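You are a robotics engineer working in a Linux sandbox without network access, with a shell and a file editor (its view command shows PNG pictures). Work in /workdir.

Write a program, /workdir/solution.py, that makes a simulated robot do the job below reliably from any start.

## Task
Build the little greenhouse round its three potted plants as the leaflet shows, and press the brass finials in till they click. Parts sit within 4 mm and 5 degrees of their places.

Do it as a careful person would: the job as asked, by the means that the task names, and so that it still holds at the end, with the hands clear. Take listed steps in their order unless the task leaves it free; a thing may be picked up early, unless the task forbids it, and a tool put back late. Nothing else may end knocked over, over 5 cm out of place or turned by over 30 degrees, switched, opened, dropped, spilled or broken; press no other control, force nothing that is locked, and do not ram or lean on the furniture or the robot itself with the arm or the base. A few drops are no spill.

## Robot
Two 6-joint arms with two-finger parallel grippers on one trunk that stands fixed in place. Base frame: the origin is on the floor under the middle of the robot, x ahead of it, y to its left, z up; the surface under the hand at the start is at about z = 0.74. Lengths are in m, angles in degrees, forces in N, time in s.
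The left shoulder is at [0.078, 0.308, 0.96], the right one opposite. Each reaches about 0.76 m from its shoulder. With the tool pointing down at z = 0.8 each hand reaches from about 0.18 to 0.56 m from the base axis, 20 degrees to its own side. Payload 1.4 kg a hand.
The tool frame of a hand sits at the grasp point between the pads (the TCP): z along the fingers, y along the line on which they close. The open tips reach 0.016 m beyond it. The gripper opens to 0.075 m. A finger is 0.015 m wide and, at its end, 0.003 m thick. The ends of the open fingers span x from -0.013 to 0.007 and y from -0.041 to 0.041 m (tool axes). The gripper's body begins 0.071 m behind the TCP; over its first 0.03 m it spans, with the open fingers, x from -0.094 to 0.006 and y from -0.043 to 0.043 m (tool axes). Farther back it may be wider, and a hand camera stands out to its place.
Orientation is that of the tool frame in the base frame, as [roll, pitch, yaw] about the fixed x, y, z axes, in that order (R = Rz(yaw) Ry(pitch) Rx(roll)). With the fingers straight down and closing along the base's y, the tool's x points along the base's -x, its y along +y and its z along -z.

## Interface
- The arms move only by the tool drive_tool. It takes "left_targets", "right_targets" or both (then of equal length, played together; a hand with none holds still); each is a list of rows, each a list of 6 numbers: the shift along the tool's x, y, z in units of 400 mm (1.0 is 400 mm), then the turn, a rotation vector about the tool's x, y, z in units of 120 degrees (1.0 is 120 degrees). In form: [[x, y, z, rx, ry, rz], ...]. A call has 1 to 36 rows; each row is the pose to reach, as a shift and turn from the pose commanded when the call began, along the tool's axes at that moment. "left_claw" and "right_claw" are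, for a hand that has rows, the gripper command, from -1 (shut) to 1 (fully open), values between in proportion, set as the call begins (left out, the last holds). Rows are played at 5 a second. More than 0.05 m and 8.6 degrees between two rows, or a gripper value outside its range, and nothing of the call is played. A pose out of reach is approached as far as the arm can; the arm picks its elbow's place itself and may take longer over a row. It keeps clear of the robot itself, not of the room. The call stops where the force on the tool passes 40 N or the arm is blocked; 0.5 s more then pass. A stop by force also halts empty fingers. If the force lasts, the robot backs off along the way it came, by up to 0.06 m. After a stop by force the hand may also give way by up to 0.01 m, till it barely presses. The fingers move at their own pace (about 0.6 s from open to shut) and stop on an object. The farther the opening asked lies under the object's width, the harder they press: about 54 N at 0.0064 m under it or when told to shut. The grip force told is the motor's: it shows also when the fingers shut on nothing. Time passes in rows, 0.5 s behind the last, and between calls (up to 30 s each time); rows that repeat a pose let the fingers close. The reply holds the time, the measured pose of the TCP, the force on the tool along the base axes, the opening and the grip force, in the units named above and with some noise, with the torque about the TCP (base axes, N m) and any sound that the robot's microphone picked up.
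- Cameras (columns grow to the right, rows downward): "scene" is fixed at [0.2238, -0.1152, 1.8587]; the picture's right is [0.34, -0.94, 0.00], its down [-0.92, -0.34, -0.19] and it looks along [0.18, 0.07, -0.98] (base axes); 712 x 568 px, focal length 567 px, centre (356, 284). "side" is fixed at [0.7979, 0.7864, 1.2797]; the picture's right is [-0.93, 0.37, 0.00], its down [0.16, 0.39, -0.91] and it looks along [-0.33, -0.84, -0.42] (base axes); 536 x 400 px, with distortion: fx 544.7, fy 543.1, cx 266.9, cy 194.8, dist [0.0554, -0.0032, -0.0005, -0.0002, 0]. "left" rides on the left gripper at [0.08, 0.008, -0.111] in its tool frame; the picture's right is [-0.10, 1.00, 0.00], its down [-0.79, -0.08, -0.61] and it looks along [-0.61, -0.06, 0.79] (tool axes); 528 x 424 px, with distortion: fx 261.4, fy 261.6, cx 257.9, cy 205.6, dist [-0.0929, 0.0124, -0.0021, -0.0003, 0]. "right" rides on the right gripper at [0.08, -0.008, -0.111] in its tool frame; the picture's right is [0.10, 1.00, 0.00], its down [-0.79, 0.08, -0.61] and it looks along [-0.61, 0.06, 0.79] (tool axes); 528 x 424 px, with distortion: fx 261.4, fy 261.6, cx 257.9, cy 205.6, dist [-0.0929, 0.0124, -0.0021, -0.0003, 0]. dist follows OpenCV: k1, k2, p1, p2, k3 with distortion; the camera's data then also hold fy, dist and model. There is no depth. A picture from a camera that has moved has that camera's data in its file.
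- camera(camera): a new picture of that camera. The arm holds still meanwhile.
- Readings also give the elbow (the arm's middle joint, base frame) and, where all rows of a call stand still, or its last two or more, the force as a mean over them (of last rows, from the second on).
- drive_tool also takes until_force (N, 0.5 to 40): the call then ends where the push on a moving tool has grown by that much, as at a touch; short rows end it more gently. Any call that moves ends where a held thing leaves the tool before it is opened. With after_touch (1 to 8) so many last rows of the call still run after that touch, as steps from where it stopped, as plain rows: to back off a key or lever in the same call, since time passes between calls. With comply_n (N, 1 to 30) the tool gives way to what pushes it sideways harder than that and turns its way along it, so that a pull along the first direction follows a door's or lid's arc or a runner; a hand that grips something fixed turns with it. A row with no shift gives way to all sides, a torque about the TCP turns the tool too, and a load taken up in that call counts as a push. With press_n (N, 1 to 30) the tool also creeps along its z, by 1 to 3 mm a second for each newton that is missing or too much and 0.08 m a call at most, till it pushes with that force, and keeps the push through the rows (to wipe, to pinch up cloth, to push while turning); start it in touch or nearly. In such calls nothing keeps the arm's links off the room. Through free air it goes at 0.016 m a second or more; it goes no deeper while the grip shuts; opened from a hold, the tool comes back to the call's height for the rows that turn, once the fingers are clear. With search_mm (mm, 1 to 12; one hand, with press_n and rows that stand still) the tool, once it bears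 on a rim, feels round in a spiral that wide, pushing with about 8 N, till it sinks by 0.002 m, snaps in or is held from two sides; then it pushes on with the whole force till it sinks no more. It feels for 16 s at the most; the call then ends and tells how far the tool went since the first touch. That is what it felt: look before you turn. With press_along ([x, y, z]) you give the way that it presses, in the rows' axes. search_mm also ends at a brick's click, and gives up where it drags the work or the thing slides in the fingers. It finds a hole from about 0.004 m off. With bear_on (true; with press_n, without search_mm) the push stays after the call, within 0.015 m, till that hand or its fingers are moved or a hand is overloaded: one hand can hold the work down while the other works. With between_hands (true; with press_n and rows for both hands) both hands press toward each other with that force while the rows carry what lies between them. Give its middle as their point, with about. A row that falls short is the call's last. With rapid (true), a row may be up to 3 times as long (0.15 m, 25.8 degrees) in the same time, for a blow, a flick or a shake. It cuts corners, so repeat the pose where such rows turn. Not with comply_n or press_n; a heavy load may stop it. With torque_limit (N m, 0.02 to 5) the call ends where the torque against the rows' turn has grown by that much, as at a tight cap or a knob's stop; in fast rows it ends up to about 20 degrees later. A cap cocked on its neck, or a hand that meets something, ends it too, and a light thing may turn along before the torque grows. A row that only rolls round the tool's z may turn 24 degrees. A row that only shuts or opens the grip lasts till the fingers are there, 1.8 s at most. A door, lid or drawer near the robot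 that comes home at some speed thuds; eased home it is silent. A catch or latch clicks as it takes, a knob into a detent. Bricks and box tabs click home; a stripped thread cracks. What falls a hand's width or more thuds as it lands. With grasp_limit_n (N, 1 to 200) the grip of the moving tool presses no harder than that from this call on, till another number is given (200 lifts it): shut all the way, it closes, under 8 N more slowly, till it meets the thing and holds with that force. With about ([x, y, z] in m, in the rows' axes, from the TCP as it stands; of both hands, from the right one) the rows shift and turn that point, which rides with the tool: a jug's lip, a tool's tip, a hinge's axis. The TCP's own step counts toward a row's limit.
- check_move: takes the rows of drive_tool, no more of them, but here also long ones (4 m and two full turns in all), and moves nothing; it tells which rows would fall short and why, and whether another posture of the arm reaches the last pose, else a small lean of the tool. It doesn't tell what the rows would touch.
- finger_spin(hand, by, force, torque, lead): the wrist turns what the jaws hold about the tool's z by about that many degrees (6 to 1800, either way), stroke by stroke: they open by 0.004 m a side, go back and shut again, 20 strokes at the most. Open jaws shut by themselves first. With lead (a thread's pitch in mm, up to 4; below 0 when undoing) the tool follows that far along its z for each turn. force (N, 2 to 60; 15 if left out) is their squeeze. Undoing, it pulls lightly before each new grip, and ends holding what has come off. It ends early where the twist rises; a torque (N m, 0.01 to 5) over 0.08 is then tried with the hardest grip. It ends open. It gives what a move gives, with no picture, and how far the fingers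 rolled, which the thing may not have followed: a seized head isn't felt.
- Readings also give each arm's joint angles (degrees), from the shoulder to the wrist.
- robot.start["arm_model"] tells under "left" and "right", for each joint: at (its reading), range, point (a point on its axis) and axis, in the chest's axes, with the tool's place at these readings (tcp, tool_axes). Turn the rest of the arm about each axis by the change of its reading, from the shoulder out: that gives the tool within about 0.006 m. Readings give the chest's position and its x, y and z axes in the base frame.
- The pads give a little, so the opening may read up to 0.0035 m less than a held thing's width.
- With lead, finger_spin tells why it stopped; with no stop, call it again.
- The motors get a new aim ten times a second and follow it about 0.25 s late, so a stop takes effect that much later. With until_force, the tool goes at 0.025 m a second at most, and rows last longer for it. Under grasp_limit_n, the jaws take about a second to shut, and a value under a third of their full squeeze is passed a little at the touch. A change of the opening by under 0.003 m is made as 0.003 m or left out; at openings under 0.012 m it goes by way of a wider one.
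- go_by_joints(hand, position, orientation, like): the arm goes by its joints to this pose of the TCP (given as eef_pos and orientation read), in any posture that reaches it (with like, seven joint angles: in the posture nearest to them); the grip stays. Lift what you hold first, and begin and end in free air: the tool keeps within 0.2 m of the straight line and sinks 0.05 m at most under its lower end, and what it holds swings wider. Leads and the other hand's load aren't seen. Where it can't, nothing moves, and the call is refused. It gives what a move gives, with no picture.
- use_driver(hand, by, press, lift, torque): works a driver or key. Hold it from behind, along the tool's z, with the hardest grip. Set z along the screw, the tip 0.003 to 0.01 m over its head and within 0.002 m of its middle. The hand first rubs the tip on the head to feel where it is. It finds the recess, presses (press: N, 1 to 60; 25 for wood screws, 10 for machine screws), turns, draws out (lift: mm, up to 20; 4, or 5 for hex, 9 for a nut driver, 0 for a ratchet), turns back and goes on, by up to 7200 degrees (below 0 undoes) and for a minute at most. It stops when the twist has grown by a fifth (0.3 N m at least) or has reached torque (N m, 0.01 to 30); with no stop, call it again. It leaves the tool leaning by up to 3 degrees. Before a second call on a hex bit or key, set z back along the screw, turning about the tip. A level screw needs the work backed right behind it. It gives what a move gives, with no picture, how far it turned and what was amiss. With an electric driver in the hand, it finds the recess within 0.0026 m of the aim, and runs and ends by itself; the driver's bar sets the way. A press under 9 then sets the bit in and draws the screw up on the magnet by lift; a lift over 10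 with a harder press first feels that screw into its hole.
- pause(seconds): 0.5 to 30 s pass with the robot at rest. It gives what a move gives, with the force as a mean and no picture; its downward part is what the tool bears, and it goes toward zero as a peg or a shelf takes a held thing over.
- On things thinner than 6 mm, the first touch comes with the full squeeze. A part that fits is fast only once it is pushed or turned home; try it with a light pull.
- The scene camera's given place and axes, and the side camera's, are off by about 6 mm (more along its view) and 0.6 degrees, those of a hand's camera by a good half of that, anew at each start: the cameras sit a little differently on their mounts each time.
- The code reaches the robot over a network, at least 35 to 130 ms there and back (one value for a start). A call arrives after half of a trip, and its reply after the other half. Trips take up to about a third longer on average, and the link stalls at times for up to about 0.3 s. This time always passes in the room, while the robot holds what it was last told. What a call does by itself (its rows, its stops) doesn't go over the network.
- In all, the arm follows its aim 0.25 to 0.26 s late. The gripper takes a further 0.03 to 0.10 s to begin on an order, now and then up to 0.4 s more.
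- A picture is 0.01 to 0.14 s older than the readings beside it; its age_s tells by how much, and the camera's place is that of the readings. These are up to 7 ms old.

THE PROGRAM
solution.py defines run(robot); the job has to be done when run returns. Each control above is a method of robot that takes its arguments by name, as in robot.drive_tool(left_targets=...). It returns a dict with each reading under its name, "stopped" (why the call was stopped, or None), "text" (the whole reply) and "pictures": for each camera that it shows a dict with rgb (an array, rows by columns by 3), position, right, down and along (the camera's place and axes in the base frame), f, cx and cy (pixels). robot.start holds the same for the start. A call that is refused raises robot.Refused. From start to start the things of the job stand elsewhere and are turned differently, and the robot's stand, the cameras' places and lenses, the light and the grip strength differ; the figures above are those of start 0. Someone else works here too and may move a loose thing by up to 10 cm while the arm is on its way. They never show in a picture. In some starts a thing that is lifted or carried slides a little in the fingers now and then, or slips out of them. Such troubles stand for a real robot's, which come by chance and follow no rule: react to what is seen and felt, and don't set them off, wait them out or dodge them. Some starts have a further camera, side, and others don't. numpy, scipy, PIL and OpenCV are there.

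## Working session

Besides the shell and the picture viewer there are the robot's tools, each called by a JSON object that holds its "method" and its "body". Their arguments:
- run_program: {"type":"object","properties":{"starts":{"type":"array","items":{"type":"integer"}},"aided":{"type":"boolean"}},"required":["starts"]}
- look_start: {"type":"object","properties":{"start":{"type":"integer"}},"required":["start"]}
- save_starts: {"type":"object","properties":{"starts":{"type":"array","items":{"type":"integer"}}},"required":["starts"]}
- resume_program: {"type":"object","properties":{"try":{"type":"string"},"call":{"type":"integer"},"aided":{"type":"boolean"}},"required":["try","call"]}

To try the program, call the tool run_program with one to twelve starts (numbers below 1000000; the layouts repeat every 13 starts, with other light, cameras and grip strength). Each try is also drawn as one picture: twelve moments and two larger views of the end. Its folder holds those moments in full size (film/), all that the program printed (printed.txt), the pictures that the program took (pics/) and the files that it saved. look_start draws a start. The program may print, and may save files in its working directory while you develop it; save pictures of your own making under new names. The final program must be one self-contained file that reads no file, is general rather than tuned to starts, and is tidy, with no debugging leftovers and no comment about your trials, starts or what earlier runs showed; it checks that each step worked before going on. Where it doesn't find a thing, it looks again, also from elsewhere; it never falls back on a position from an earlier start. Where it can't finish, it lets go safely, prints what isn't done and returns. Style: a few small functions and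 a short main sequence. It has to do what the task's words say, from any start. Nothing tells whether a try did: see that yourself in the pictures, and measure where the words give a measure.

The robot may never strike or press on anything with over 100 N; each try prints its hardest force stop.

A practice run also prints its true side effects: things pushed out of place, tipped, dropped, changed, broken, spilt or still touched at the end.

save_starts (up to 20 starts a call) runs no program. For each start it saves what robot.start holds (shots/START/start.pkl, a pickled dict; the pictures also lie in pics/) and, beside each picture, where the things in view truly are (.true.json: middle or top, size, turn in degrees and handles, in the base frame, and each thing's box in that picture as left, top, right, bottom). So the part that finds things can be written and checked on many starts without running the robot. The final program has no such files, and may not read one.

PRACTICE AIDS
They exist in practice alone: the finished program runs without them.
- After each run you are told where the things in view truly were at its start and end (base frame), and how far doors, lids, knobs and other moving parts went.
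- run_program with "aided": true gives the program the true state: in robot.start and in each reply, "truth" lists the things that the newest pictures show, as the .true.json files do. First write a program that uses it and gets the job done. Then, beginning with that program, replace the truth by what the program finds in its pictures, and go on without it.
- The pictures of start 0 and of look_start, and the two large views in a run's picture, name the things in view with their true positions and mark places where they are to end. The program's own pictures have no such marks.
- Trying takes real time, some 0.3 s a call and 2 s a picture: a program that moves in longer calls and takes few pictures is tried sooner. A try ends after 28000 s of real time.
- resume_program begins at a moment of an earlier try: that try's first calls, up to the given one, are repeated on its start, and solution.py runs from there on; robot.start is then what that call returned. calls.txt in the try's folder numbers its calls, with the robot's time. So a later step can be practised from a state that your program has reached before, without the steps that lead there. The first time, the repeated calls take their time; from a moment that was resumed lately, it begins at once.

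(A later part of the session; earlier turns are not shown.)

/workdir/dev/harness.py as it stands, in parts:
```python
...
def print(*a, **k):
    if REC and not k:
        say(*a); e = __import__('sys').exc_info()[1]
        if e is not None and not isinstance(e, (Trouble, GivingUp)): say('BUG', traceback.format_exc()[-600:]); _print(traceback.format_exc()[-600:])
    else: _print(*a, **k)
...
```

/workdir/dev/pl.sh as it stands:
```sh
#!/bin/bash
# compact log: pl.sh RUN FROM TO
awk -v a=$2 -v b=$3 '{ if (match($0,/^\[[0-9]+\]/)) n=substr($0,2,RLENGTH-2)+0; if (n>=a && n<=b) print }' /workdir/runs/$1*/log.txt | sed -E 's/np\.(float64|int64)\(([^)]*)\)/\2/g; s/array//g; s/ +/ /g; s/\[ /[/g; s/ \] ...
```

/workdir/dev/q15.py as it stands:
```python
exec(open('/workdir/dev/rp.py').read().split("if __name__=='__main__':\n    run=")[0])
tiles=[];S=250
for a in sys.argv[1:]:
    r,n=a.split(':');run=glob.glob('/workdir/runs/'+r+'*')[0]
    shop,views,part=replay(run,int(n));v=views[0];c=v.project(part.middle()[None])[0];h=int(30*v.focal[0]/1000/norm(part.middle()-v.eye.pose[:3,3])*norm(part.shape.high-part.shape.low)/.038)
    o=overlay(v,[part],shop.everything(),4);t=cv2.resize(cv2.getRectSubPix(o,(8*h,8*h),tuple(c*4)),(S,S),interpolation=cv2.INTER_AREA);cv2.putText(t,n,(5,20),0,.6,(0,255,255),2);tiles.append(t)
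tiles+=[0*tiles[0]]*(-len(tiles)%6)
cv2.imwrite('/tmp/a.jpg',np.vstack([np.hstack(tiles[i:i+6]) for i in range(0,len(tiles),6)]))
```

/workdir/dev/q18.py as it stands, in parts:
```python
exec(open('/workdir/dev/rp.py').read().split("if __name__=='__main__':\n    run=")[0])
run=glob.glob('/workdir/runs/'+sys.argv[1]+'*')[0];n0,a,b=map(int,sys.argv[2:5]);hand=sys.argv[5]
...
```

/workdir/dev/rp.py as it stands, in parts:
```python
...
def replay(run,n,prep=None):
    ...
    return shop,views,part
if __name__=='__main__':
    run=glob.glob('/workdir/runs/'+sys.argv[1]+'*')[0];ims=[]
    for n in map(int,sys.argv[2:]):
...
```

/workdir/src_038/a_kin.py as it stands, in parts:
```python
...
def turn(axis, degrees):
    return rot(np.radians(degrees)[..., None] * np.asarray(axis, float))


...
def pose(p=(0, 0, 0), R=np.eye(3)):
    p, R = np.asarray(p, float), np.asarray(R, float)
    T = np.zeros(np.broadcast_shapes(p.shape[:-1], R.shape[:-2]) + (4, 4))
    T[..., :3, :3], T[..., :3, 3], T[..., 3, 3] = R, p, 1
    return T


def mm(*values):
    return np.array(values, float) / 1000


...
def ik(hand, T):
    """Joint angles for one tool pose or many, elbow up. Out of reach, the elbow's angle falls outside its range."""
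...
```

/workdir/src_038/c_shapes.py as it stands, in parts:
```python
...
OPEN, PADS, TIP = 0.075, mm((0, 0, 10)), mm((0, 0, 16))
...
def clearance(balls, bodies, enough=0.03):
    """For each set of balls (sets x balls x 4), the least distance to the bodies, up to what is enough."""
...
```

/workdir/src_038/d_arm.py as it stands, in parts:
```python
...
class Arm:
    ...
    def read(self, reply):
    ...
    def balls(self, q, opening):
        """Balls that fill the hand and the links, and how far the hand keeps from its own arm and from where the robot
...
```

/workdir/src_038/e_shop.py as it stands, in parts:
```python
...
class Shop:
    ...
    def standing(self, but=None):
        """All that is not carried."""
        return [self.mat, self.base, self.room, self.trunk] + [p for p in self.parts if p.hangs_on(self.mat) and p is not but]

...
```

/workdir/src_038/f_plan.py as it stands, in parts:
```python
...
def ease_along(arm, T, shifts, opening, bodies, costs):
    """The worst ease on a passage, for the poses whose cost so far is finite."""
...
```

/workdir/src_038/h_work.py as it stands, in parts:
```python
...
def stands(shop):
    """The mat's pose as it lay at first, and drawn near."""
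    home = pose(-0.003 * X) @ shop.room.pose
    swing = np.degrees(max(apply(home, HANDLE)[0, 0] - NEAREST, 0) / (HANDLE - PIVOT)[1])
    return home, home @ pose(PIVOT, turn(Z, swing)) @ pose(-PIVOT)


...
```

```bash
cd /workdir && cat > dev/q19.py <<'EOF'
exec(open('/workdir/dev/rp.py').read().split("if __name__=='__main__':\n    run=")[0])
for a in sys.argv[1:]:
    r,n=a.split(':');run=glob.glob('/workdir/runs/'+r+'*')[0]
    shop,views,part=replay(run,int(n));arm=shop.arms[0];goal=stands(shop)[0]
    for y in (200,250):
      yaw, lean = np.array(list(itertools.product((90, -90), (0, -12, 12,-24,24)))).T
      poses = pose(mm(-105,y,2.5), turn(Z, yaw) @ turn(Y, 180 + lean)) @ pose(-TIP[0])
      c1 = ease_along(arm, shop.mat.pose @ poses, [0.002 * Z, 0.03 * Z, 0.06 * Z], 0.036, shop.standing(), np.zeros(len(poses)))
      c2= ease_along(arm, goal @ poses, [0 * Z, 0.06 * Z], 0.036, [], np.zeros(len(poses)))
      q=arm.ik(shop.mat.pose@poses);g=clearance(arm.balls(q,0.036)[0],[p for p in shop.parts if p.home is not None],0.06)
      for i in range(len(poses)):
        if np.isfinite(c1[i]+c2[i]): print(a,y,yaw[i],lean[i],c1[i].round(1),c2[i].round(1),'gap',(g[i]*1000).round(),np.degrees(q[i]).round())
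EOF
python dev/q19.py 038_start41:1521; grep -n "slide (" runs/03[78]*/log.txt | cut -c1-140
```

```text
038_start41:1521 200 -90 0 0.9 0.0 gap 2.0 [-46.  39.  13.  38.  -0.  37.]
038_start41:1521 200 -90 -12 1.2 0.0 gap 27.0 [-42.  32.  25.  24.  -8.  40.]
038_start41:1521 200 -90 -24 1.7 0.0 gap 56.0 [-38.  27.  36.  10. -17.  42.]
038_start41:1521 250 90 24 3.0 0.0 gap 60.0 [ -16.   25.   54.    2.  -22. -115.]
038_start41:1521 250 -90 0 0.8 0.0 gap 39.0 [-41.  33.  24.  33.  -0.  42.]
038_start41:1521 250 -90 -12 1.2 0.0 gap 60.0 [-37.  26.  35.  21.  -9.  46.]
038_start41:1521 250 -90 12 6.1 0.0 gap 0.0 [-45.  42.  13.  45.   7.  37.]
038_start41:1521 250 -90 -24 1.7 0.0 gap 60.0 [-31.  22.  44.   9. -19.  49.]
runs/037_start16/log.txt:78:[157] slide ('mat at', ([0., 0., 0.]), 'handle left', ([-130.7,  -23.6,    0. ]))
runs/037_start16/log.txt:102:[187] slide ('mat at', ([-91.4,  -5.8,   9.7]), 'handle left', ([-7.1,  2.5, -0. ]))
runs/037_start16/log.txt:117:[206] slide ('mat at', ([-90.1,  -3.2,  10.4]), 'handle left', ([-6.2,  1.6, -0. ]))
runs/037_start16/log.txt:636:[1302] slide ('mat at', ([-86.5,  -2.4,  10.2]), 'handle left', ([117.5,  24. ,  -0. ]))
runs/037_start16/log.txt:659:[1329] slide ('mat at', ([-3.1,  5.5,  0.7]), 'handle left', ([ 2.6, -4.1, -0. ]))
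runs/037_start20/log.txt:247:[503] slide ('mat at', ([0., 0., 0.]), 'handle left', ([-132.8,  -24.7,   -0. ]))
runs/037_start20/log.txt:273:[536] slide ('mat at', ([-98.1,  -5.2,  11.3]), 'handle left', ([ 2.5,  4.9, -0. ]))
runs/037_start20/log.txt:690:[1385] slide ('mat at', ([-94. ,  -3.2,  11.6]), 'handle left', ([129.1,  28.3,  -0. ]))
runs/037_start20/log.txt:716:[1416] slide ('mat at', ([-1.2,  8.9,  1.1]), 'handle left', ([ 1.9, -6.9, -0. ]))
runs/037_start25/log.txt:167:[270] slide ('mat at', ([0., 0., 0.]), 'handle left', ([-132.7,  -25.3,    0. ]))
runs/037_start25/log.txt:195:[306] slide ('mat at', ([-94.6,  -5. ,  10.5]), 'handle left', ([-3.4,  2.4,  0. ]))
runs/037_start25/log.txt:772:[1743] slide ('mat at', ([-89.1,  -4.3,  10.8]), 'handle left', ([121.8,  27.8,   0. ]))
runs/037_start25/log.txt:801:[1781] slide ('mat at', ([1.9, 8.1, 0.4]), 'handle left', ([-3.4, -7.3,  0. ]))
runs/037_start35/log.txt:77:[147] slide ('mat at', ([0., 0., 0.]), 'handle left', ([-35.4,  -3.6,  -0. ]))
runs/037_start35/log.txt:90:[164] slide ('mat at', ([-21. ,  -0.5,   2.6]), 'handle left', ([-5.5,  1.7,  0. ]))
runs/037_start35/log.txt:440:[956] slide ('mat at', ([-18.5,  -0.2,   2.3]), 'handle left', ([23.6,  4.6,  0. ]))
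runs/037_start35/log.txt:456:[975] slide ('mat at', ([6.8, 3. , 0.4]), 'handle left', ([-8.2, -2.2,  0. ]))
runs/038_start21/log.txt:336:[541] slide ('mat at', ([0., 0., 0.]), 'handle left', ([-87.7, -13.4,   0. ]))
runs/038_start21/log.txt:677:[1294] slide ('mat at', ([-57.6,  -1. ,   6.7]), 'handle left', ([77.2, 14.6, -0. ]))
runs/038_start23/log.txt:129:[226] slide ('mat at', ([0., 0., 0.]), 'handle left', ([-126. ,  -22.8,    0. ]))
runs/038_start23/log.txt:151:[254] slide ('mat at', ([-80.8,  -4.9,   9.9]), 'handle left', ([-12.5,   3. ,   0. ]))
runs/038_start23/log.txt:655:[1552] slide ('mat at', ([-84.2,  -4.2,  10.2]), 'handle left', ([115.1,  26. ,   0. ]))
runs/038_start38/log.txt:486:[715] slide ('mat at', ([0., 0., 0.]), 'handle left', ([-135.7,  -26.7,   -0. ]))
runs/038_start38/log.txt:996:[1950] slide ('mat at', ([-92.6,  -8.3,  11. ]), 'handle left', ([125.6,  32.2,   0. ]))
runs/038_start41/log.txt:137:[259] slide ('mat at', ([0., 0., 0.]), 'handle left', ([-94. , -13.8,   0. ]))
runs/038_start41/log.txt:667:[1514] slide ('mat at', ([-64. ,   1. ,   7.4]), 'handle left', ([85.9, 13.8,  0. ]))
```

```bash
cd /workdir && sh dev/pl.sh 038_start21 1255 1400 | cut -c1-170 | grep -v "blur\|pick cost\|stroke" | tail -75
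```

```text
[1255] set_in_place ('right', 'opening', 10.8, 'tilt', 30.0, 'drop', 0.0)
[1261] look r [0.9 -0.7 -0.5] l [-0.4 -0.3 0.9] ridge 0.90 [0 -0.4 -0.2 -0.1 -0.8 -0.1]
[1265] settle True 4 [0.2 0.2 -1.3] [0.4 -0.7 0.2] n 0.9 bend 43
[1267] look r [0.3 -0.4 0.1] l [-0.2 -0.2 0.1] ridge 0.92 [0 -0.1 0 0 0 0]
[1268] settle True 1 [0 0.3 -1.4] [0.5 -0.7 0.2] n 0.9 bend 43
[1269] dip 13.6 [-0.2 -0.2 -10.3] F [-0.5 -0.1 1.]
[1270] dip 5.8 [-0.3 -0.1 -1.8] F [-0.5 -0.2 0]
[1270] sink True 0 [[0.4, 0.7, -0.4], [1.0, 0.7, -2.1]] F [-0.5 -0.2 0]
[1271] sink True 1 [[0.6, -0.1, -0.7], [0.2, -0.1, -0.4]] F [6. 2.3 1.2]
[1274] look r [0 -0.3 -0.2] l [-0.2 -0.2 0.1] ridge 0.93 [0 -0.1 -0.1 0 0 0]
[1278] look r [0.5 -0.2 -0.2] l [-0.1 -0.1 0] ridge 0.98 [0 0.1 0 0 0 0]
[1278] DONE ridge [0.9 -0.4 0.3 0 0 0.1]
[1278] === 15 finial t=2208 real=1551
[1286] look l [-0.3 -0.3 -0.4] finial 0.77 [-0.1 1.2 3.9 -0.5 -0.1 0]
[1289] look r [0.3 -1.7 0] finial 0.78 [0 -3.1 4.6 -1.7 0 0]
[1289] stock ro 0.99 ro 0.86 fi 0.64 fi 0.61
[1289] move_mat (([54.6, 1. , 0 , 0 , 0 , -6.7]),)
[1294] stock ro 0.99 ro 0.87 fi 0.74 fi 0.69
[1294] slide ('mat at', ([-57.6, -1. , 6.7]), 'handle left', ([77.2, 14.6, 0]))
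[1297] look l [-0.2 1.3 -0.8] 
[1298] settle True 0 [1. 0.9 0.8] [0.1 -0.1 0.1] n 0.7 bend 96
[1299] look l [0.5 0.1 0] 
[1300] settle True 0 [-0.4 1.6 -0.5] [0 0 0.2] n 0.7 bend 96
[1301] look l [-0.3 0.3 -0.2] 
[1302] settle True 0 [0.9 -0.5 -0.6] [0 -0.1 -0.1] n 0.7 bend 98
[1303] grip 200 op 18.6 [0.7 0.1 -0.6 -0.1 -0.1 0] q [-39. 35. 22. 34. 0 45.]
[1319] search scene camera ['finial', 'finial'] [('finial', 0.43, [-154.0, 339.0, 6.0]), ('finial', 0.33, [-170.0, 32.0, 6.0])]
[1319] stock ro 0.99 ro 0.61 fi 0.74 fi 0.80
[1319] take ('finial', 'right', 'at', ([-154. , 339.3, 5.9]), 'tilt', 38.0, 'w', 12.0, ([-9.5, 0 , 26.3]))
[1322] look r [-2.6 2.9 -1.6] finial 0.77 [-0.1 -0.7 -1.8 -2.9 -0.2 0]
[1324] look r [-0.4 -0.1 -1.] finial 0.68 [0 -0.3 0.1 -0.6 -0.1 0]
[1326] look r [0.1 -0.1 -0.2] finial 0.63 [0 -0.1 0.1 -0.2 0 0]
[1328] look r [0.6 1.2 1.5] finial 0.68 [0 0 0 -0.3 0 0]
[1328] settle True 0 [0.7 -1.1 -0.9] [-0.1 0 0.3] n 1.0 bend 29
[1332] settle True 3 [-0.2 0.6 1.4] [0 -0.6 -0.2] n 0.8 bend 26
[1333] grip 200 op 11.0 [0.2 -0.2 -0.1 -0.1 -0.1 0] q [65. 74. -50 31. -11. 16.]
[1334] set_in_place ('right', 'opening', 11.0, 'tilt', 53.0, 'drop', 0.002)
[1340] look r [1.8 5.2 7.8] l [0.6 0.3 -0.6] finial 0.67 [-0.3 -0.1 -2.3 0.7 4.9 0]
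[1345] settle True 5 [0.1 0.1 -0.2] [0.1 0.4 -0.2] n 0.4 bend 52
[1347] look r [0.6 2.3 2.4] l [-0.2 -0.2 0.1] finial 0.78 [0.2 0.2 -0.1 0.2 -0.7 0]
[1349] settle True 2 [-0.1 -0.2 0.3] [0.1 -0.6 0.3] n 0.5 bend 52
[1350] dip 11.7 [0.4 0.2 -8.8] F [-2.2 1.1 2.6]
[1351] dip 5.0 [-0.2 0.8 -0.7] F [-2.9 -0.6 2.4]
[1351] sink True 0 [[0.4, -1.9, -2.5]] F [-2.9 -0.6 2.4]
[1354] push 2.5 [-0.3 0 -1.2 0.1 0.3 0] F [-1.7 1.1 4.3] op 11.0
[1356] push 5.0 [-2.9 -9.9 -34.5 -5.5 2.4 -0.1] F [-0.5 -0.4 1.8] op 11.0
[1357] sink True 6 [[4.3, 11.9, 33.0]] F [-2.7 -0.4 0.6]
[1359] look r [1.7 -0.4 2.1] l [0 -0.1 0.2] finial 0.66 [0 0.1 0.1 0 0 -0.1]
[1361] grip 200 op 11.0 [-0.2 0 0.2 0 0.1 0] q [-2. 48. -30 77. 52. 86.]
[1361] A setback: the finial does not go in.
[1361] set_in_place ('right', 'opening', 11.0, 'tilt', 57.0, 'drop', 0.002)
[1367] look r [0.3 2. 3.1] l [1.1 -0.5 0.7] finial 0.68 [1.1 0 1.2 0 -0.3 0]
[1371] settle True 4 [-0.1 0.1 -0.5] [-0.2 -0.1 0.5] n 0.4 bend 53
[1373] look r [0 1.9 1.7] l [-0.1 -0.2 0] finial 0.62 [-0.2 0 -0.1 0 0.1 0]
[1375] settle True 2 [-0.2 0.3 -1.] [0 -0.1 0.6] n 0.8 bend 53
[1376] dip 13.0 [-0.3 -0.1 -15.2] F [-1. -0.4 0.1]
[1376] sink True 0 [[0.8, 0.4, 2.1]] F [-1. -0.4 0.1]
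[1376] sink True 0 [[0.8, 0.4, 1.1]] F [-1. -0.4 0.1]
[1379] look r [0.8 0.5 1.5] l [0 0 0.1] finial 0.55 [-1.1 0 -1.2 0 0.2 0]
[1383] look r [0.5 1.5 1.8] l [0 0 -0.1] finial 0.22 [0 0 0 0 0 0]
[1383] A setback: the finial does not show at its place.
[1383] peer (['finial'], ([0.7, -78.]))
[1386] look r [2.4 1.7 4.1] 
[1387] search eye ['finial'] []
[1394] search scene camera ['finial'] [('finial', 0.13, [-258.0, 157.0, -3.0])]
[1394] peer (['finial'], ([-256.9, 174.1]))
[1397] look l [0.4 0 0.1] 
[1398] search eye ['finial'] []
[1398] peer (['finial'], ([-180., 420]))
```

View /workdir/runs/038_start21/film.png

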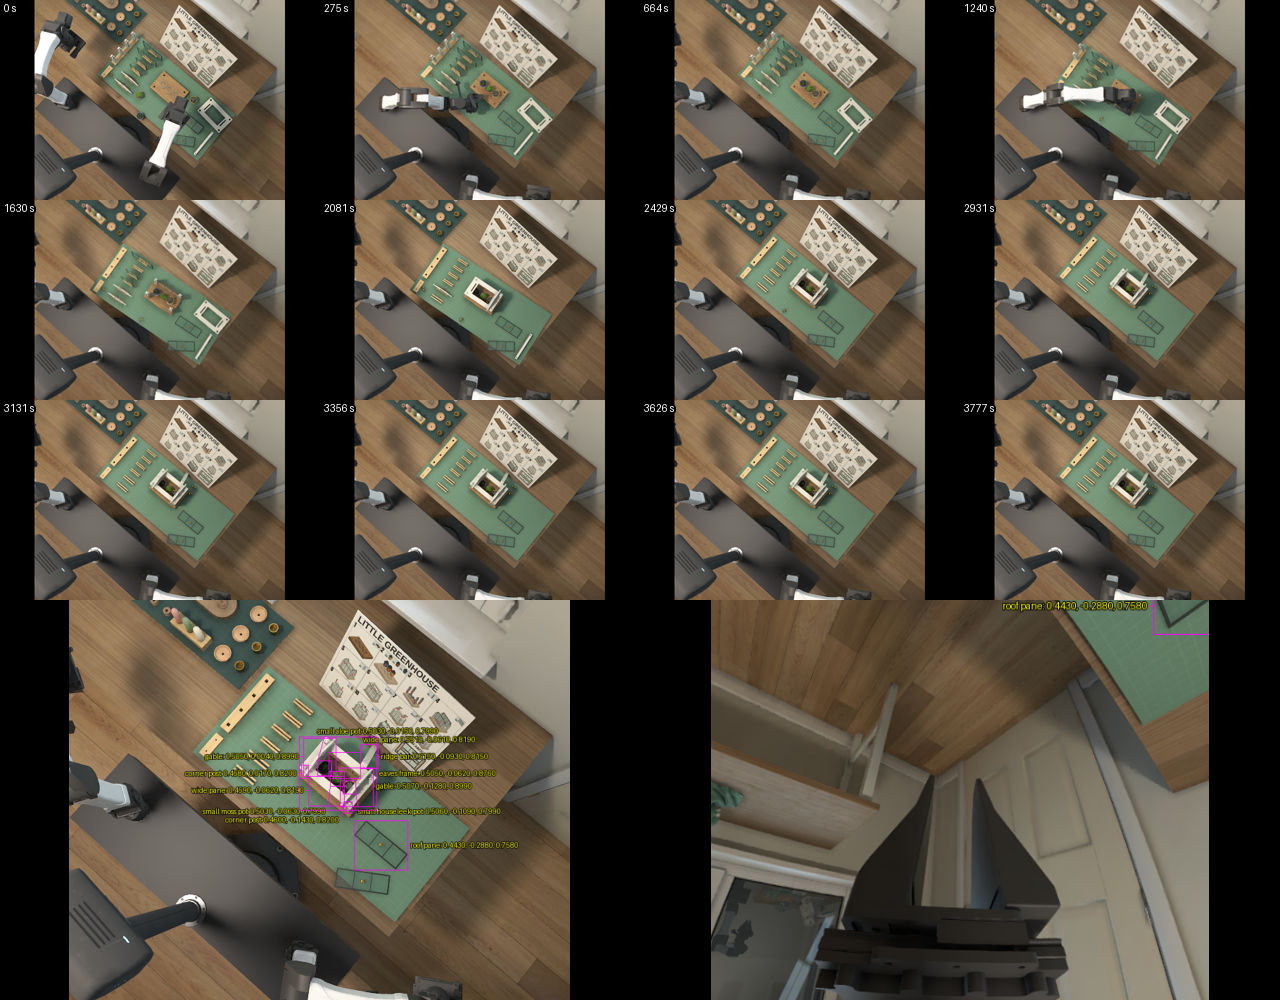

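```bash
cd /workdir && python dev/rp.py 038_start21 1347 1359
```

```text
1347 finial 0.78 [(np.float64(0.65), 18), (np.float64(0.78), 29)] [ 0.2  0.2 -0.1  0.2 -0.7 -0. ] 1.5s
1359 finial 0.66 [(np.float64(0.58), 16), (np.float64(0.69), 6)] [ 0.   0.1  0.1 -0.  -0.  -0.1] 2.8s
```

View /tmp/a.jpg

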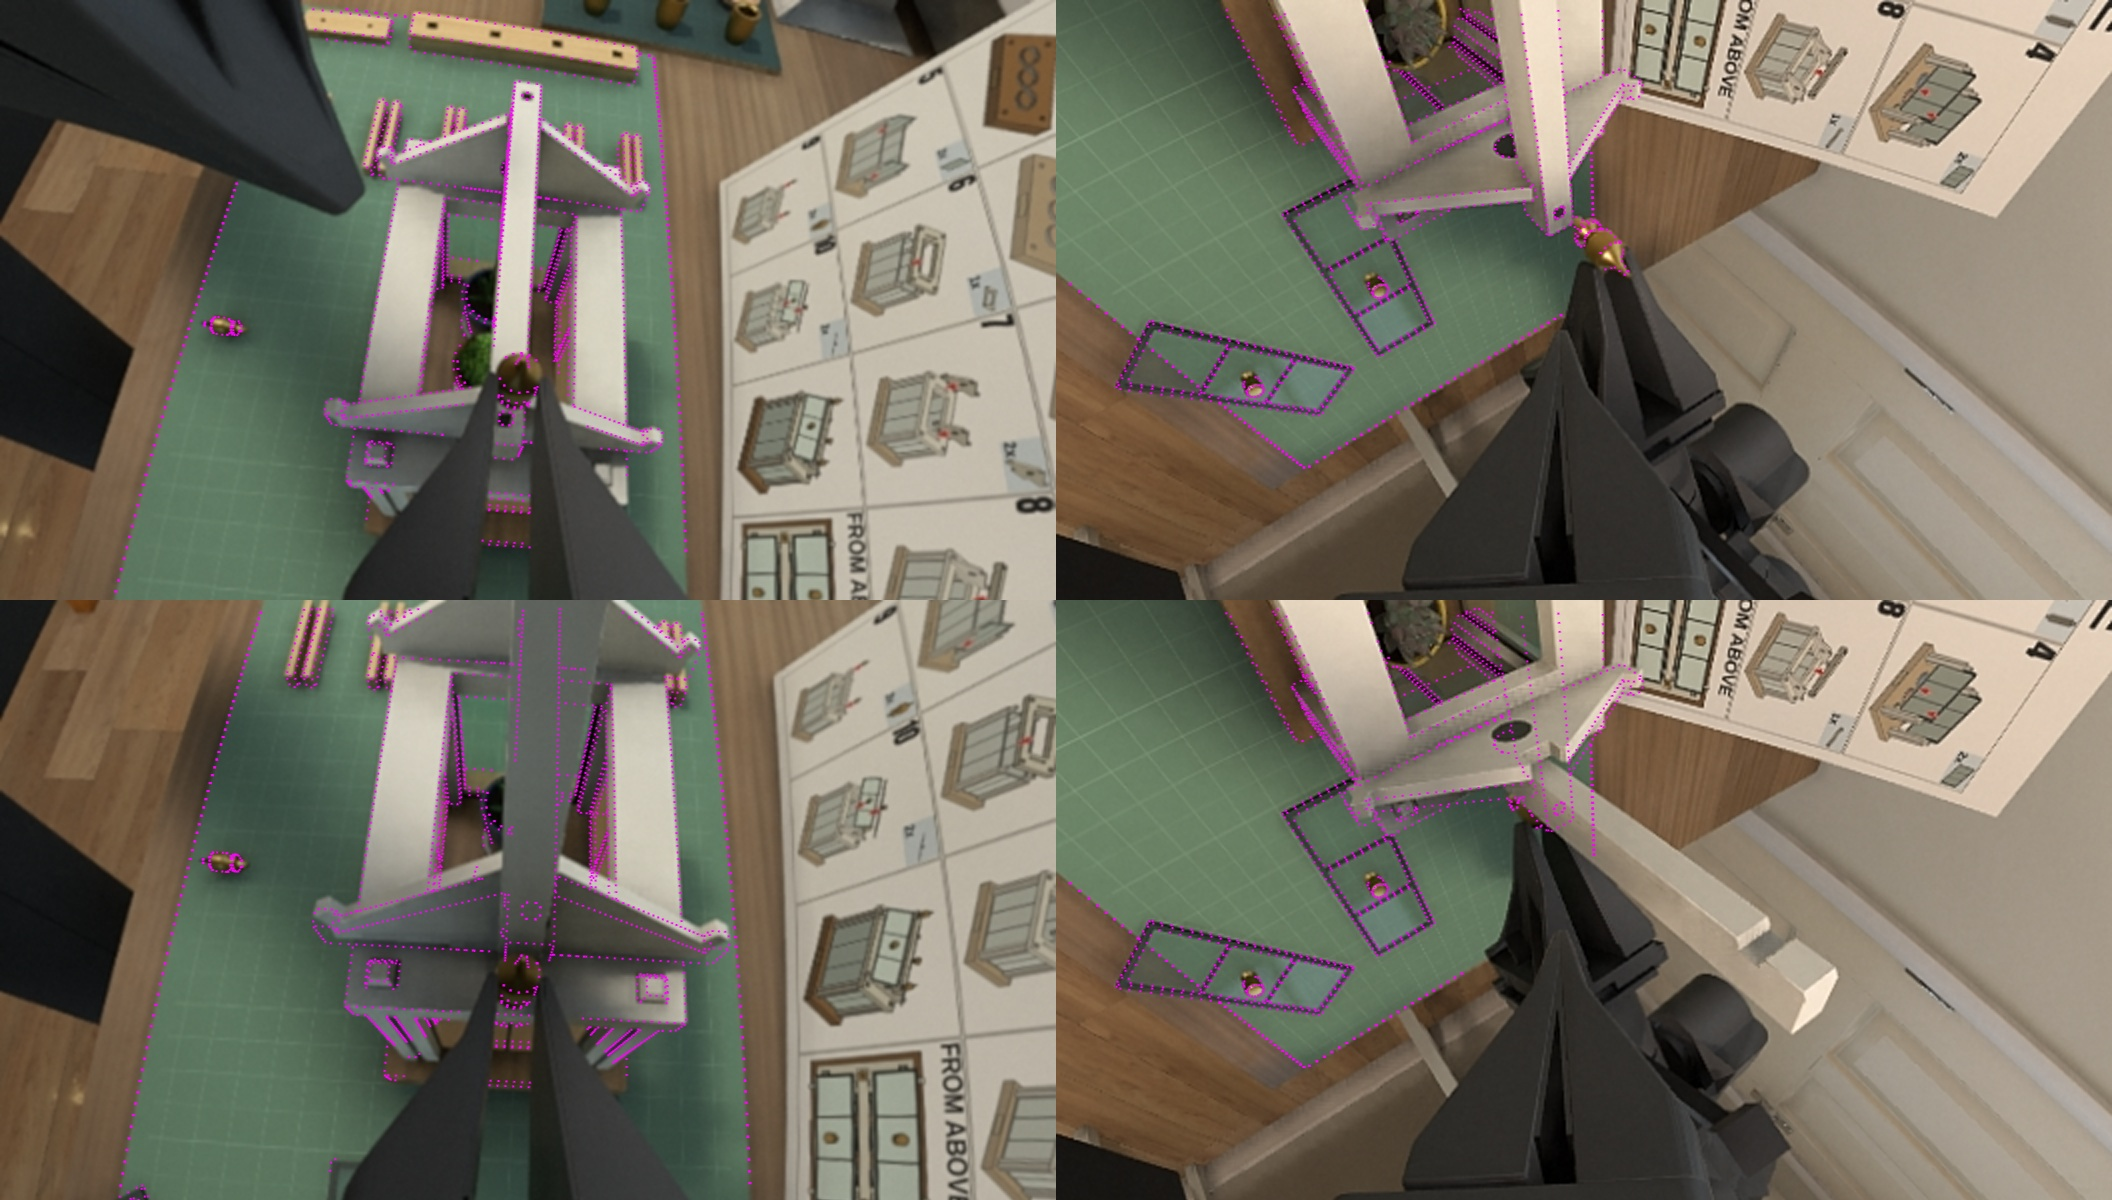

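```bash
cd /workdir && sh dev/pl.sh 038_start21 140 540 | cut -c1-150 | grep -v "blur\|pick cost\|stroke\|settle\|refind" | grep -v "search eye \['finial'\] \[\]" | grep -v "^\[[0-9]*\] look [lr] \[[^]]*\] $" | grep -v "peer (\['finial'\], (\[\(-180\.\|10\)" | head -90
```

```text
[140] dip 11.9 [-2.1 -0.8 -10.6] F [-1.7 -1.3 0]
[140] sink True 0 [[-0.5, -1.0, -1.2]] F [-1.7 -1.3 0]
[141] sink True 1 [[-0.5, -0.7, -0.2]] F [5.3 3.3 1.1]
[144] look r [-0.1 -0.1 0.3] l [0 0 0] yellow 0.59 [-0.2 -0.1 0.2 0 0 0.1]
[148] look r [0.1 -0.3 0] l [0.1 0.1 0] yellow 0.74 [0.6 0 0.3 -0.1 0.4 0]
[148] DONE yellow [0.3 0.6 0.3 -0.4 0.1 0]
[148] === 3 post t=267 real=168
[153] stock ea 0.99 ri 0.94 ro 0.99 ro 0.85 fi 0.73 fi 0.68
[153] move_mat (([-64.6, 0.5, 0 , 0 , 0 , 6.8]),)
[154] stock ea 0.99 ri 0.94 ro 0.99 ro 0.86 fi 0.77 fi 0.68
[154] take ('finial', 'right', 'at', ([-249.7, 216.8, -3.1]), 'tilt', 8.0, 'w', 12.0, ([-11.9, 0 , 20.6]))
[159] look r [2.5 -1.2 -2.8] finial 0.27 [0 0 0 0 0 0]
[160] look r [0 0 0.1] finial 0.31 [0 0 0 0 0 0]
[160] A setback: the finial is not where it was seen.
[160] peer (['finial'], ([-233.2, 212.9]))
[168] search eye ['finial'] [('finial', 0.51, [-250.0, 219.0, -3.0])]
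[171] stock ea 0.99 ri 0.94 ro 0.99 ro 0.86 fi 0.77 fi 0.61
[171] take ('finial', 'right', 'at', ([-249.5, 219. , -3.]), 'tilt', 7.0, 'w', 12.0, ([-11.9, 0 , 20.6]))
[176] look r [1.5 -1.4 -2.] finial 0.32 [0 0 0 0 0 0]
[177] look r [0 0 0] finial 0.34 [0 0 0 0 0 0]
[177] A setback: the finial is not where it was seen.
[177] peer (['finial'], ([-233.2, 214.1]))
[189] search scene camera ['finial'] [('finial', 0.12, [-263.0, 185.0, -3.0])]
[189] peer (['finial'], ([-263., 168.]))
[249] search eye ['finial'] [('finial', 0.3, [-248.0, 220.0, -3.0])]
[249] stock ea 0.99 ri 0.94 ro 0.99 ro 0.86 fi 0.79 fi 0.00
[249] take ('finial', 'right', 'at', ([-247.5, 220.5, -3.]), 'tilt', 7.0, 'w', 12.0, ([-11.9, 0 , 20.6]))
[254] look r [0.7 -0.9 -1.5] finial 0.13 [0 -3. 0.6 3.3 0 0]
[255] look r [0 0 0] finial 0.21 [0 -0.2 -1. 0 0 0]
[255] A setback: the finial is not where it was seen.
[255] peer (['finial'], ([-231.7, 214.]))
[263] search eye ['finial'] [('finial', 0.52, [-217.0, 211.0, -3.0])]
[266] stock ea 0.99 ri 0.98 ro 0.99 ro 0.87 fi 0.76 fi 0.52
[266] take ('finial', 'right', 'at', ([-216.6, 210.9, -3.]), 'tilt', 15.0, 'w', 12.0, ([-11.6, 0 , 15.9]))
[271] look r [0.2 -1.1 -1.5] finial 0.15 [0 0 0 0 0 0]
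[272] look r [0 0 0] finial 0.17 [0 0 0 0 0 0]
[272] A setback: the finial is not where it was seen.
[272] peer (['finial'], ([-233.2, 214.8]))
[283] search scene camera ['finial'] [('finial', 0.15, [-263.0, 195.0, -3.0])]
[283] peer (['finial'], ([-263. , 178.2]))
[339] search eye ['finial'] [('finial', 0.47, [-250.0, 221.0, -3.0])]
[339] stock ea 0.99 ri 0.98 ro 0.99 ro 0.86 fi 0.77 fi 0.00
[339] take ('finial', 'right', 'at', ([-249.9, 221.4, -3.]), 'tilt', 15.0, 'w', 12.0, ([-11.6, 0 , 22.1]))
[342] look r [0.3 -0.3 -1.4] finial 0.24 [0 0 0 0 0 0]
[343] look r [0 0 0] finial 0.22 [0 0 0 0 0 0]
[343] A setback: the finial is not where it was seen.
[343] peer (['finial'], ([-233.7, 216.3]))
[351] search eye ['finial'] [('finial', 0.44, [-250.0, 219.0, -3.0])]
[354] stock ea 0.98 ri 0.98 ro 0.99 ro 0.86 fi 0.77 fi 0.58
[354] take ('finial', 'right', 'at', ([-250.1, 219.5, -3.1]), 'tilt', 15.0, 'w', 12.0, ([-11.6, 0 , 22.1]))
[359] look r [0 -0.4 -1.3] finial 0.25 [0 0 0 0 0 0]
[360] look r [0 0 0] finial 0.27 [0 0 0 0 0 0]
[360] A setback: the finial is not where it was seen.
[360] peer (['finial'], ([-233.8, 214.8]))
[371] search scene camera ['finial'] [('finial', 0.11, [-263.0, 191.0, -3.0])]
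[371] peer (['finial'], ([-262.9, 174.]))
[435] search eye ['finial'] [('finial', 0.37, [-219.0, 208.0, -3.0])]
[435] stock ea 0.98 ri 0.98 ro 0.99 ro 0.85 fi 0.77 fi 0.00
[435] take ('finial', 'left', 'at', ([-218.6, 208.1, -3.1]), 'tilt', 0.0, 'w', 12.0, ([-12., 0., 19.]))
[438] look l [-0.5 0.1 0.1] finial 0.35 [0 -1.7 0.5 0.8 0 0]
[439] look l [0 0 0] finial 0.34 [0 0 0 0 0 0]
[439] A setback: the finial is not where it was seen.
[439] peer (['finial'], ([-235. , 214.5]))
[443] search eye ['finial'] [('finial', 0.51, [-251.0, 220.0, -3.0])]
[448] stock ea 0.97 ri 0.98 ro 0.99 ro 0.85 fi 0.77 fi 0.50
[448] take ('finial', 'right', 'at', ([-250.8, 219.7, -3.]), 'tilt', 15.0, 'w', 12.0, ([-11.6, 0 , 22.1]))
[453] look r [-0.6 0.1 -1.] finial 0.30 [0 0 0 0 0 0]
[454] look r [0 0 0] finial 0.27 [0 0 0 0 0 0]
[454] A setback: the finial is not where it was seen.
[454] peer (['finial'], ([-234.5, 214.9]))
[465] search scene camera ['finial'] [('finial', 0.14, [-263.0, 189.0, -3.0])]
[465] peer (['finial'], ([-262.7, 172.1]))
[497] search eye ['finial'] [('finial', 0.44, [-220.0, 191.0, -3.0])]
[497] stock ea 0.97 ri 0.98 ro 0.99 ro 0.85 fi 0.76 fi 0.00
[497] take ('finial', 'right', 'at', ([-219.6, 191.5, -3.]), 'tilt', 0.0, 'w', 12.0, ([-12., 0., 19.]))
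[502] look r [-6.3 3.2 -0.1] finial 0.70 [0.1 -8.5 40 166.9 0 -0.1]
[505] stock ea 0.96 ri 0.98 ro 0.99 ro 0.85 fi 0.77 fi 0.68
[505] take ('finial', 'right', 'at', ([-250.4, 218.4, -3.]), 'tilt', 15.0, 'w', 12.0, ([-11.6, 0 , 22.1]))
[510] look r [0.7 -0.7 -1.] finial 0.42 [0 -0.3 -0.2 -0.4 0 0]
[512] look r [0.8 -0.5 -0.5] finial 0.36 [0 -0.4 -0.3 0.1 0 0]
[512] A setback: the finial no longer shows.
[517] stock ea 0.97 ri 0.98 ro 0.98 ro 0.84 fi 0.74 fi 0.65
[517] take ('finial', 'right', 'at', ([-251. , 217.8, -3.]), 'tilt', 22.0, 'w', 12.0, ([-11.1, 0 , 23.6]))
[522] look r [0.7 -0.7 -1.] finial 0.41 [0 0.1 -0.2 -0.5 0 0]
[524] look r [0.4 -0.7 -0.2] finial 0.42 [0 -0.1 -0.3 -0.2 0 0]
[526] look r [0.6 -0.2 -0.3] finial 0.45 [0 -0.2 0.3 0 0 0]
[529] grip 200 op 11.5 [-0.4 -0.4 -1.5 -0.1 0.1 -0.3] q [60 70 -46. 72. 22. -106.]
[530] set_down ('right', ([350.5, -38.6, 754.9]))
[533] look r [-3.2 0.7 -0.6] finial 0.69 [-0.7 0 0.2 -0.2 0.5 0]
[535] sink True 1 [[0.7, -0.5, -0.4]] F [-1.5 0.7 6.8]
```

```bash
cd /workdir && python dev/q15.py 038_start21:{159,176,254,342,359,438,453,502,510,522} 038_start38:{200,263,283,381,457,465,488,565} 2>&1 | cut -c1-120; grep -n "finial" runs/038_start38/log.txt | grep "take\|look" | head -40 | cut -c1-130
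```

```text
159 finial 0.27 [(np.float64(0.23), 33)] [0. 0. 0. 0. 0. 0.] 0.5s
176 finial 0.32 [(np.float64(0.12), 34)] [0. 0. 0. 0. 0. 0.] 0.5s
254 finial 0.13 [(np.float64(0.12), 30)] [ 0.  -3.   0.6  3.3  0.  -0. ] 0.5s
342 finial 0.24 [(np.float64(0.23), 31)] [0. 0. 0. 0. 0. 0.] 0.4s
359 finial 0.25 [(np.float64(0.07), 32)] [0. 0. 0. 0. 0. 0.] 0.4s
438 finial 0.35 [(np.float64(0.32), 36)] [-0.  -1.7  0.5  0.8 -0.   0. ] 0.9s
453 finial 0.30 [(np.float64(0.05), 30)] [0. 0. 0. 0. 0. 0.] 0.4s
502 finial 0.70 [(np.float64(0.72), 34)] [  0.1  -8.5  40.  166.9   0.   -0.1] 0.8s
510 finial 0.42 [(np.float64(0.41), 29)] [-0.  -0.3 -0.2 -0.4 -0.   0. ] 0.4s
522 finial 0.41 [(np.float64(0.41), 32)] [-0.   0.1 -0.2 -0.5 -0.   0. ] 0.4s
200 finial 0.32 [(np.float64(0.31), 37)] [  0.    4.8  31.8 170.6  -0.   -0. ] 0.6s
263 finial 0.39 [(np.float64(0.37), 31)] [ 0.  -0.  -3.9 -1.1  0.   0. ] 0.4s
283 finial 0.28 [(np.float64(0.27), 39)] [0.  0.9 2.  4.4 0.  0. ] 0.5s
381 finial 0.30 [(np.float64(0.1), 34)] [ -0.    1.3  12.8 172.7   0.    0. ] 0.5s
457 finial 0.26 [(np.float64(0.29), 46)] [-0.  -0.1  0.  -0.3  0.   0. ] 0.5s
465 finial 0.36 [(np.float64(0.36), 39)] [ 0.  -1.7  0.2 -3.2 -0.  -0. ] 0.6s
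488 finial 0.25 [(np.float64(0.41), 43)] [0. 0. 0. 0. 0. 0.] 0.6s
565 finial 0.27 [(np.float64(0.18), 37)] [  -0.    -3.7   34.5 -178.    -0.    -0. ] 0.5s
113:[197] take ('finial', 'left', 'at', ([-221.6,  172.7,   -3.1]), 'tilt', 8.0, 'w', 4.0, ([-12.4,   0. ,  -1.6]))
114:[200]   look l [ 0.7  1.  -0.4  0.1 -0.1  0.2] finial 0.32 [  0.    4.8  31.8 170.6  -0.   -0. ] sd [0.4 1.5 1.5 3.8 0.7 0.7]
115:[201]   look l [-0.   0.  -0.1  0.  -0.  -0. ] finial 0.30 [0. 0. 0. 0. 0. 0.] sd [0.4 1.5 1.5 3.8 0.7 0.7]
162:[260] take ('finial', 'right', 'at', ([-220.4,  175.3,   -3. ]), 'tilt', 38.0, 'w', 12.0, ([-9.5,  0. , 11.7]))
163:[263]   look r [ 0.1 -1.6 -3.4 -0.4 -0.   0.1] finial 0.39 [ 0.  -0.  -3.9 -1.1  0.   0. ] sd [0.4 0.9 1.2 3.3 0.7 0.7]
164:[264]   look r [ 0.  -0.1 -0.  -0.  -0.   0. ] finial 0.36 [ 0.  -0.1 -0.2 -0.3  0.  -0. ] sd [0.4 0.9 1.  2.6 0.7 0.7]
171:[273] take ('finial', 'left', 'at', ([-222.7,  174.6,   -3. ]), 'tilt', 7.0, 'w', 4.0, ([-12.4,   0. ,   1.6]))
172:[276]   look l [ 0.3  1.3 -0.5  0.2 -0.   0. ] finial 0.35 [  0.    2.4  30.5 172.9   0.   -0.1] sd [0.4 0.8 0.6 2.5 0.7 0.7]
173:[277]   look l [ 0.   0.  -0.1 -0.  -0.  -0. ] finial 0.41 [ 0.  -0.1  0.1 -0.1  0.  -0. ] sd [0.4 0.8 0.6 2.5 0.7 0.7]
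176:[280] take ('finial', 'left', 'at', ([-226.9,  204.8,   -3. ]), 'tilt', 15.0, 'w', 4.0, ([-12.1,   0. ,  -3.2]))
177:[283]   look l [ 0.8 -0.8  0.7 -0.2 -0.1 -0. ] finial 0.28 [0.  0.9 2.  4.4 0.  0. ] sd [0.3 1.5 1.5 3.8 0.7 0.7]
178:[284]   look l [ 0.  0.  0. -0.  0.  0.] finial 0.34 [   0.    0.   34. -180.   -0.    0.] sd [0.3 1.5 1.5 3.8 0.7 0.7]
250:[376] take ('finial', 'left', 'at', ([-222.2,  180.9,   -3.1]), 'tilt', 0.0, 'w', 4.0, ([-12.5,   0. ,   0. ]))
251:[381]   look l [ 1.1 -0.5  0.4 -0.1 -0.2  0. ] finial 0.30 [ -0.    1.3  12.8 172.7   0.    0. ] sd [0.4 1.5 1.5 3.8 0.7 0.7]
252:[382]   look l [ 0.   0.  -0.1  0.  -0.   0. ] finial 0.32 [  0.  -0.  34. 180.  -0.  -0.] sd [0.4 1.5 1.5 3.8 0.7 0.7]
305:[451] take ('finial', 'left', 'at', ([-230. ,  203. ,   -3.1]), 'tilt', 15.0, 'w', 4.0, ([-12.1,   0. ,  -3.2]))
306:[454]   look l [ 0.7 -0.4  0.5 -0.1 -0.1 -0. ] finial 0.38 [ 0.   3.8  0.4  4.5 -0.  -0. ] sd [0.4 0.9 0.8 2.1 0.7 0.7]
307:[455]   look l [ 0. -0.  0. -0. -0.  0.] finial 0.40 [ 0.  -0.1  0.  -0.4  0.  -0. ] sd [0.4 0.9 0.8 2.2 0.7 0.7]
308:[457]   look l [-0.1 -0.2  0.2 -0.  -0.  -0.1] finial 0.26 [-0.  -0.1  0.  -0.3  0.   0. ] sd [0.3 1.5 1.5 3.8 0.7 0.7]
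312:[462] take ('finial', 'left', 'at', ([-226.4,  203.2,   -3.1]), 'tilt', 30.0, 'w', 4.0, ([-10.8,   0. ,  -6.2]))
313:[465]   look l [ 0.6 -0.2  0.6 -0.1 -0.1  0. ] finial 0.36 [ 0.  -1.7  0.2 -3.2 -0.  -0. ] sd [0.4 0.9 1.  2.4 0.7 0.7]
314:[466]   look l [ 0.  0.  0. -0.  0.  0.] finial 0.36 [  0.    0.6  32.7 177.4   0.    0. ] sd [0.4 1.  0.8 2.3 0.7 0.7]
321:[473] take ('finial', 'left', 'at', ([-224.2,  171.1,   -3.1]), 'tilt', 30.0, 'w', 12.0, ([-10.4,   0. ,  25. ]))
322:[476]   look l [ 0.1  1.2 -0.1  0.1 -0.1  0.1] finial 0.47 [  -0.    -3.1   35.8 -176.5   -0.     0. ] sd [0.4 0.6 1.1 2.4 0.7
325:[479] take ('finial', 'left', 'at', ([-226.7,  207. ,   -3. ]), 'tilt', 7.0, 'w', 4.0, ([-12.4,   0. ,   1.6]))
326:[482]   look l [ 0.9 -0.5 -0.3 -0.1 -0.1  0.1] finial 0.44 [ 0.   0.3  4.5  0.8  0.  -0. ] sd [0.4 0.7 0.8 1.8 0.7 0.7]
329:[485] take ('finial', 'left', 'at', ([-225.9,  202.6,   -3. ]), 'tilt', 7.0, 'w', 4.0, ([-12.4,   0. ,   1.6]))
330:[488]   look l [ 0.8 -0.7 -0.2 -0.1 -0.1  0.1] finial 0.25 [0. 0. 0. 0. 0. 0.] sd [0.4 1.5 1.5 3.8 0.7 0.7]
331:[489]   look l [ 0.  -0.  -0.1  0.  -0.   0. ] finial 0.38 [ 0.   0.1  0.7 -0.6  0.   0. ] sd [0.4 0.8 0.8 2.5 0.7 0.7]
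387:[560] take ('finial', 'left', 'at', ([-223. ,  204.8,   -3.1]), 'tilt', 30.0, 'w', 4.0, ([-10.8,   0. ,  -6.2]))
388:[565]   look l [ 1.  -0.4  1.2 -0.1 -0.3 -0.1] finial 0.27 [  -0.    -3.7   34.5 -178.    -0.    -0. ] sd [0.3 1.5 1.5 3.8 0.7
389:[566]   look l [-0.  0.  0. -0. -0. -0.] finial 0.28 [ 0. -0.  0.  0.  0.  0.] sd [0.3 1.5 1.5 3.8 0.7 0.7]
396:[575] take ('finial', 'left', 'at', ([-229.3,  206.2,   -3.1]), 'tilt', 38.0, 'w', 4.0, ([-9.9,  0. , -7.6]))
397:[578]   look l [ 0.3 -0.4  0.9 -0.1 -0.2 -0.1] finial 0.31 [0. 0. 0. 0. 0. 0.] sd [0.4 1.5 1.5 3.8 0.7 0.7]
398:[579]   look l [-0. -0.  0. -0.  0.  0.] finial 0.36 [-0.  -0.2  0.4  0.2  0.   0. ] sd [0.4 0.9 0.9 2.7 0.7 0.7]
409:[590] take ('finial', 'left', 'at', ([-224.7,  188. ,   -3. ]), 'tilt', 30.0, 'w', 12.0, ([-10.4,   0. ,  25. ]))
410:[593]   look l [ 0.5  1.4  0.4  0.2 -0.2  0.1] finial 0.44 [ -0.   -0.3  18.8 179.2  -0.   -0.2] sd [0.4 0.7 1.1 2.7 0.7 0.7]
413:[596] take ('finial', 'left', 'at', ([-227.3,  206.6,   -3. ]), 'tilt', 0.0, 'w', 4.0, ([-12.5,   0. ,   0. ]))
414:[599]   look l [ 0.5 -0.5 -0.1 -0.1 -0.1  0. ] finial 0.18 [  0.1   0.5  38.1 179.2  -0.   -0.1] sd [0.4 1.5 1.5 3.8 0.7 0.7]
415:[600]   look l [ 0. -0. -0. -0. -0.  0.] finial 0.32 [ 0. -0.  0.  0.  0.  0.] sd [0.4 1.5 1.5 3.8 0.7 0.7]
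```

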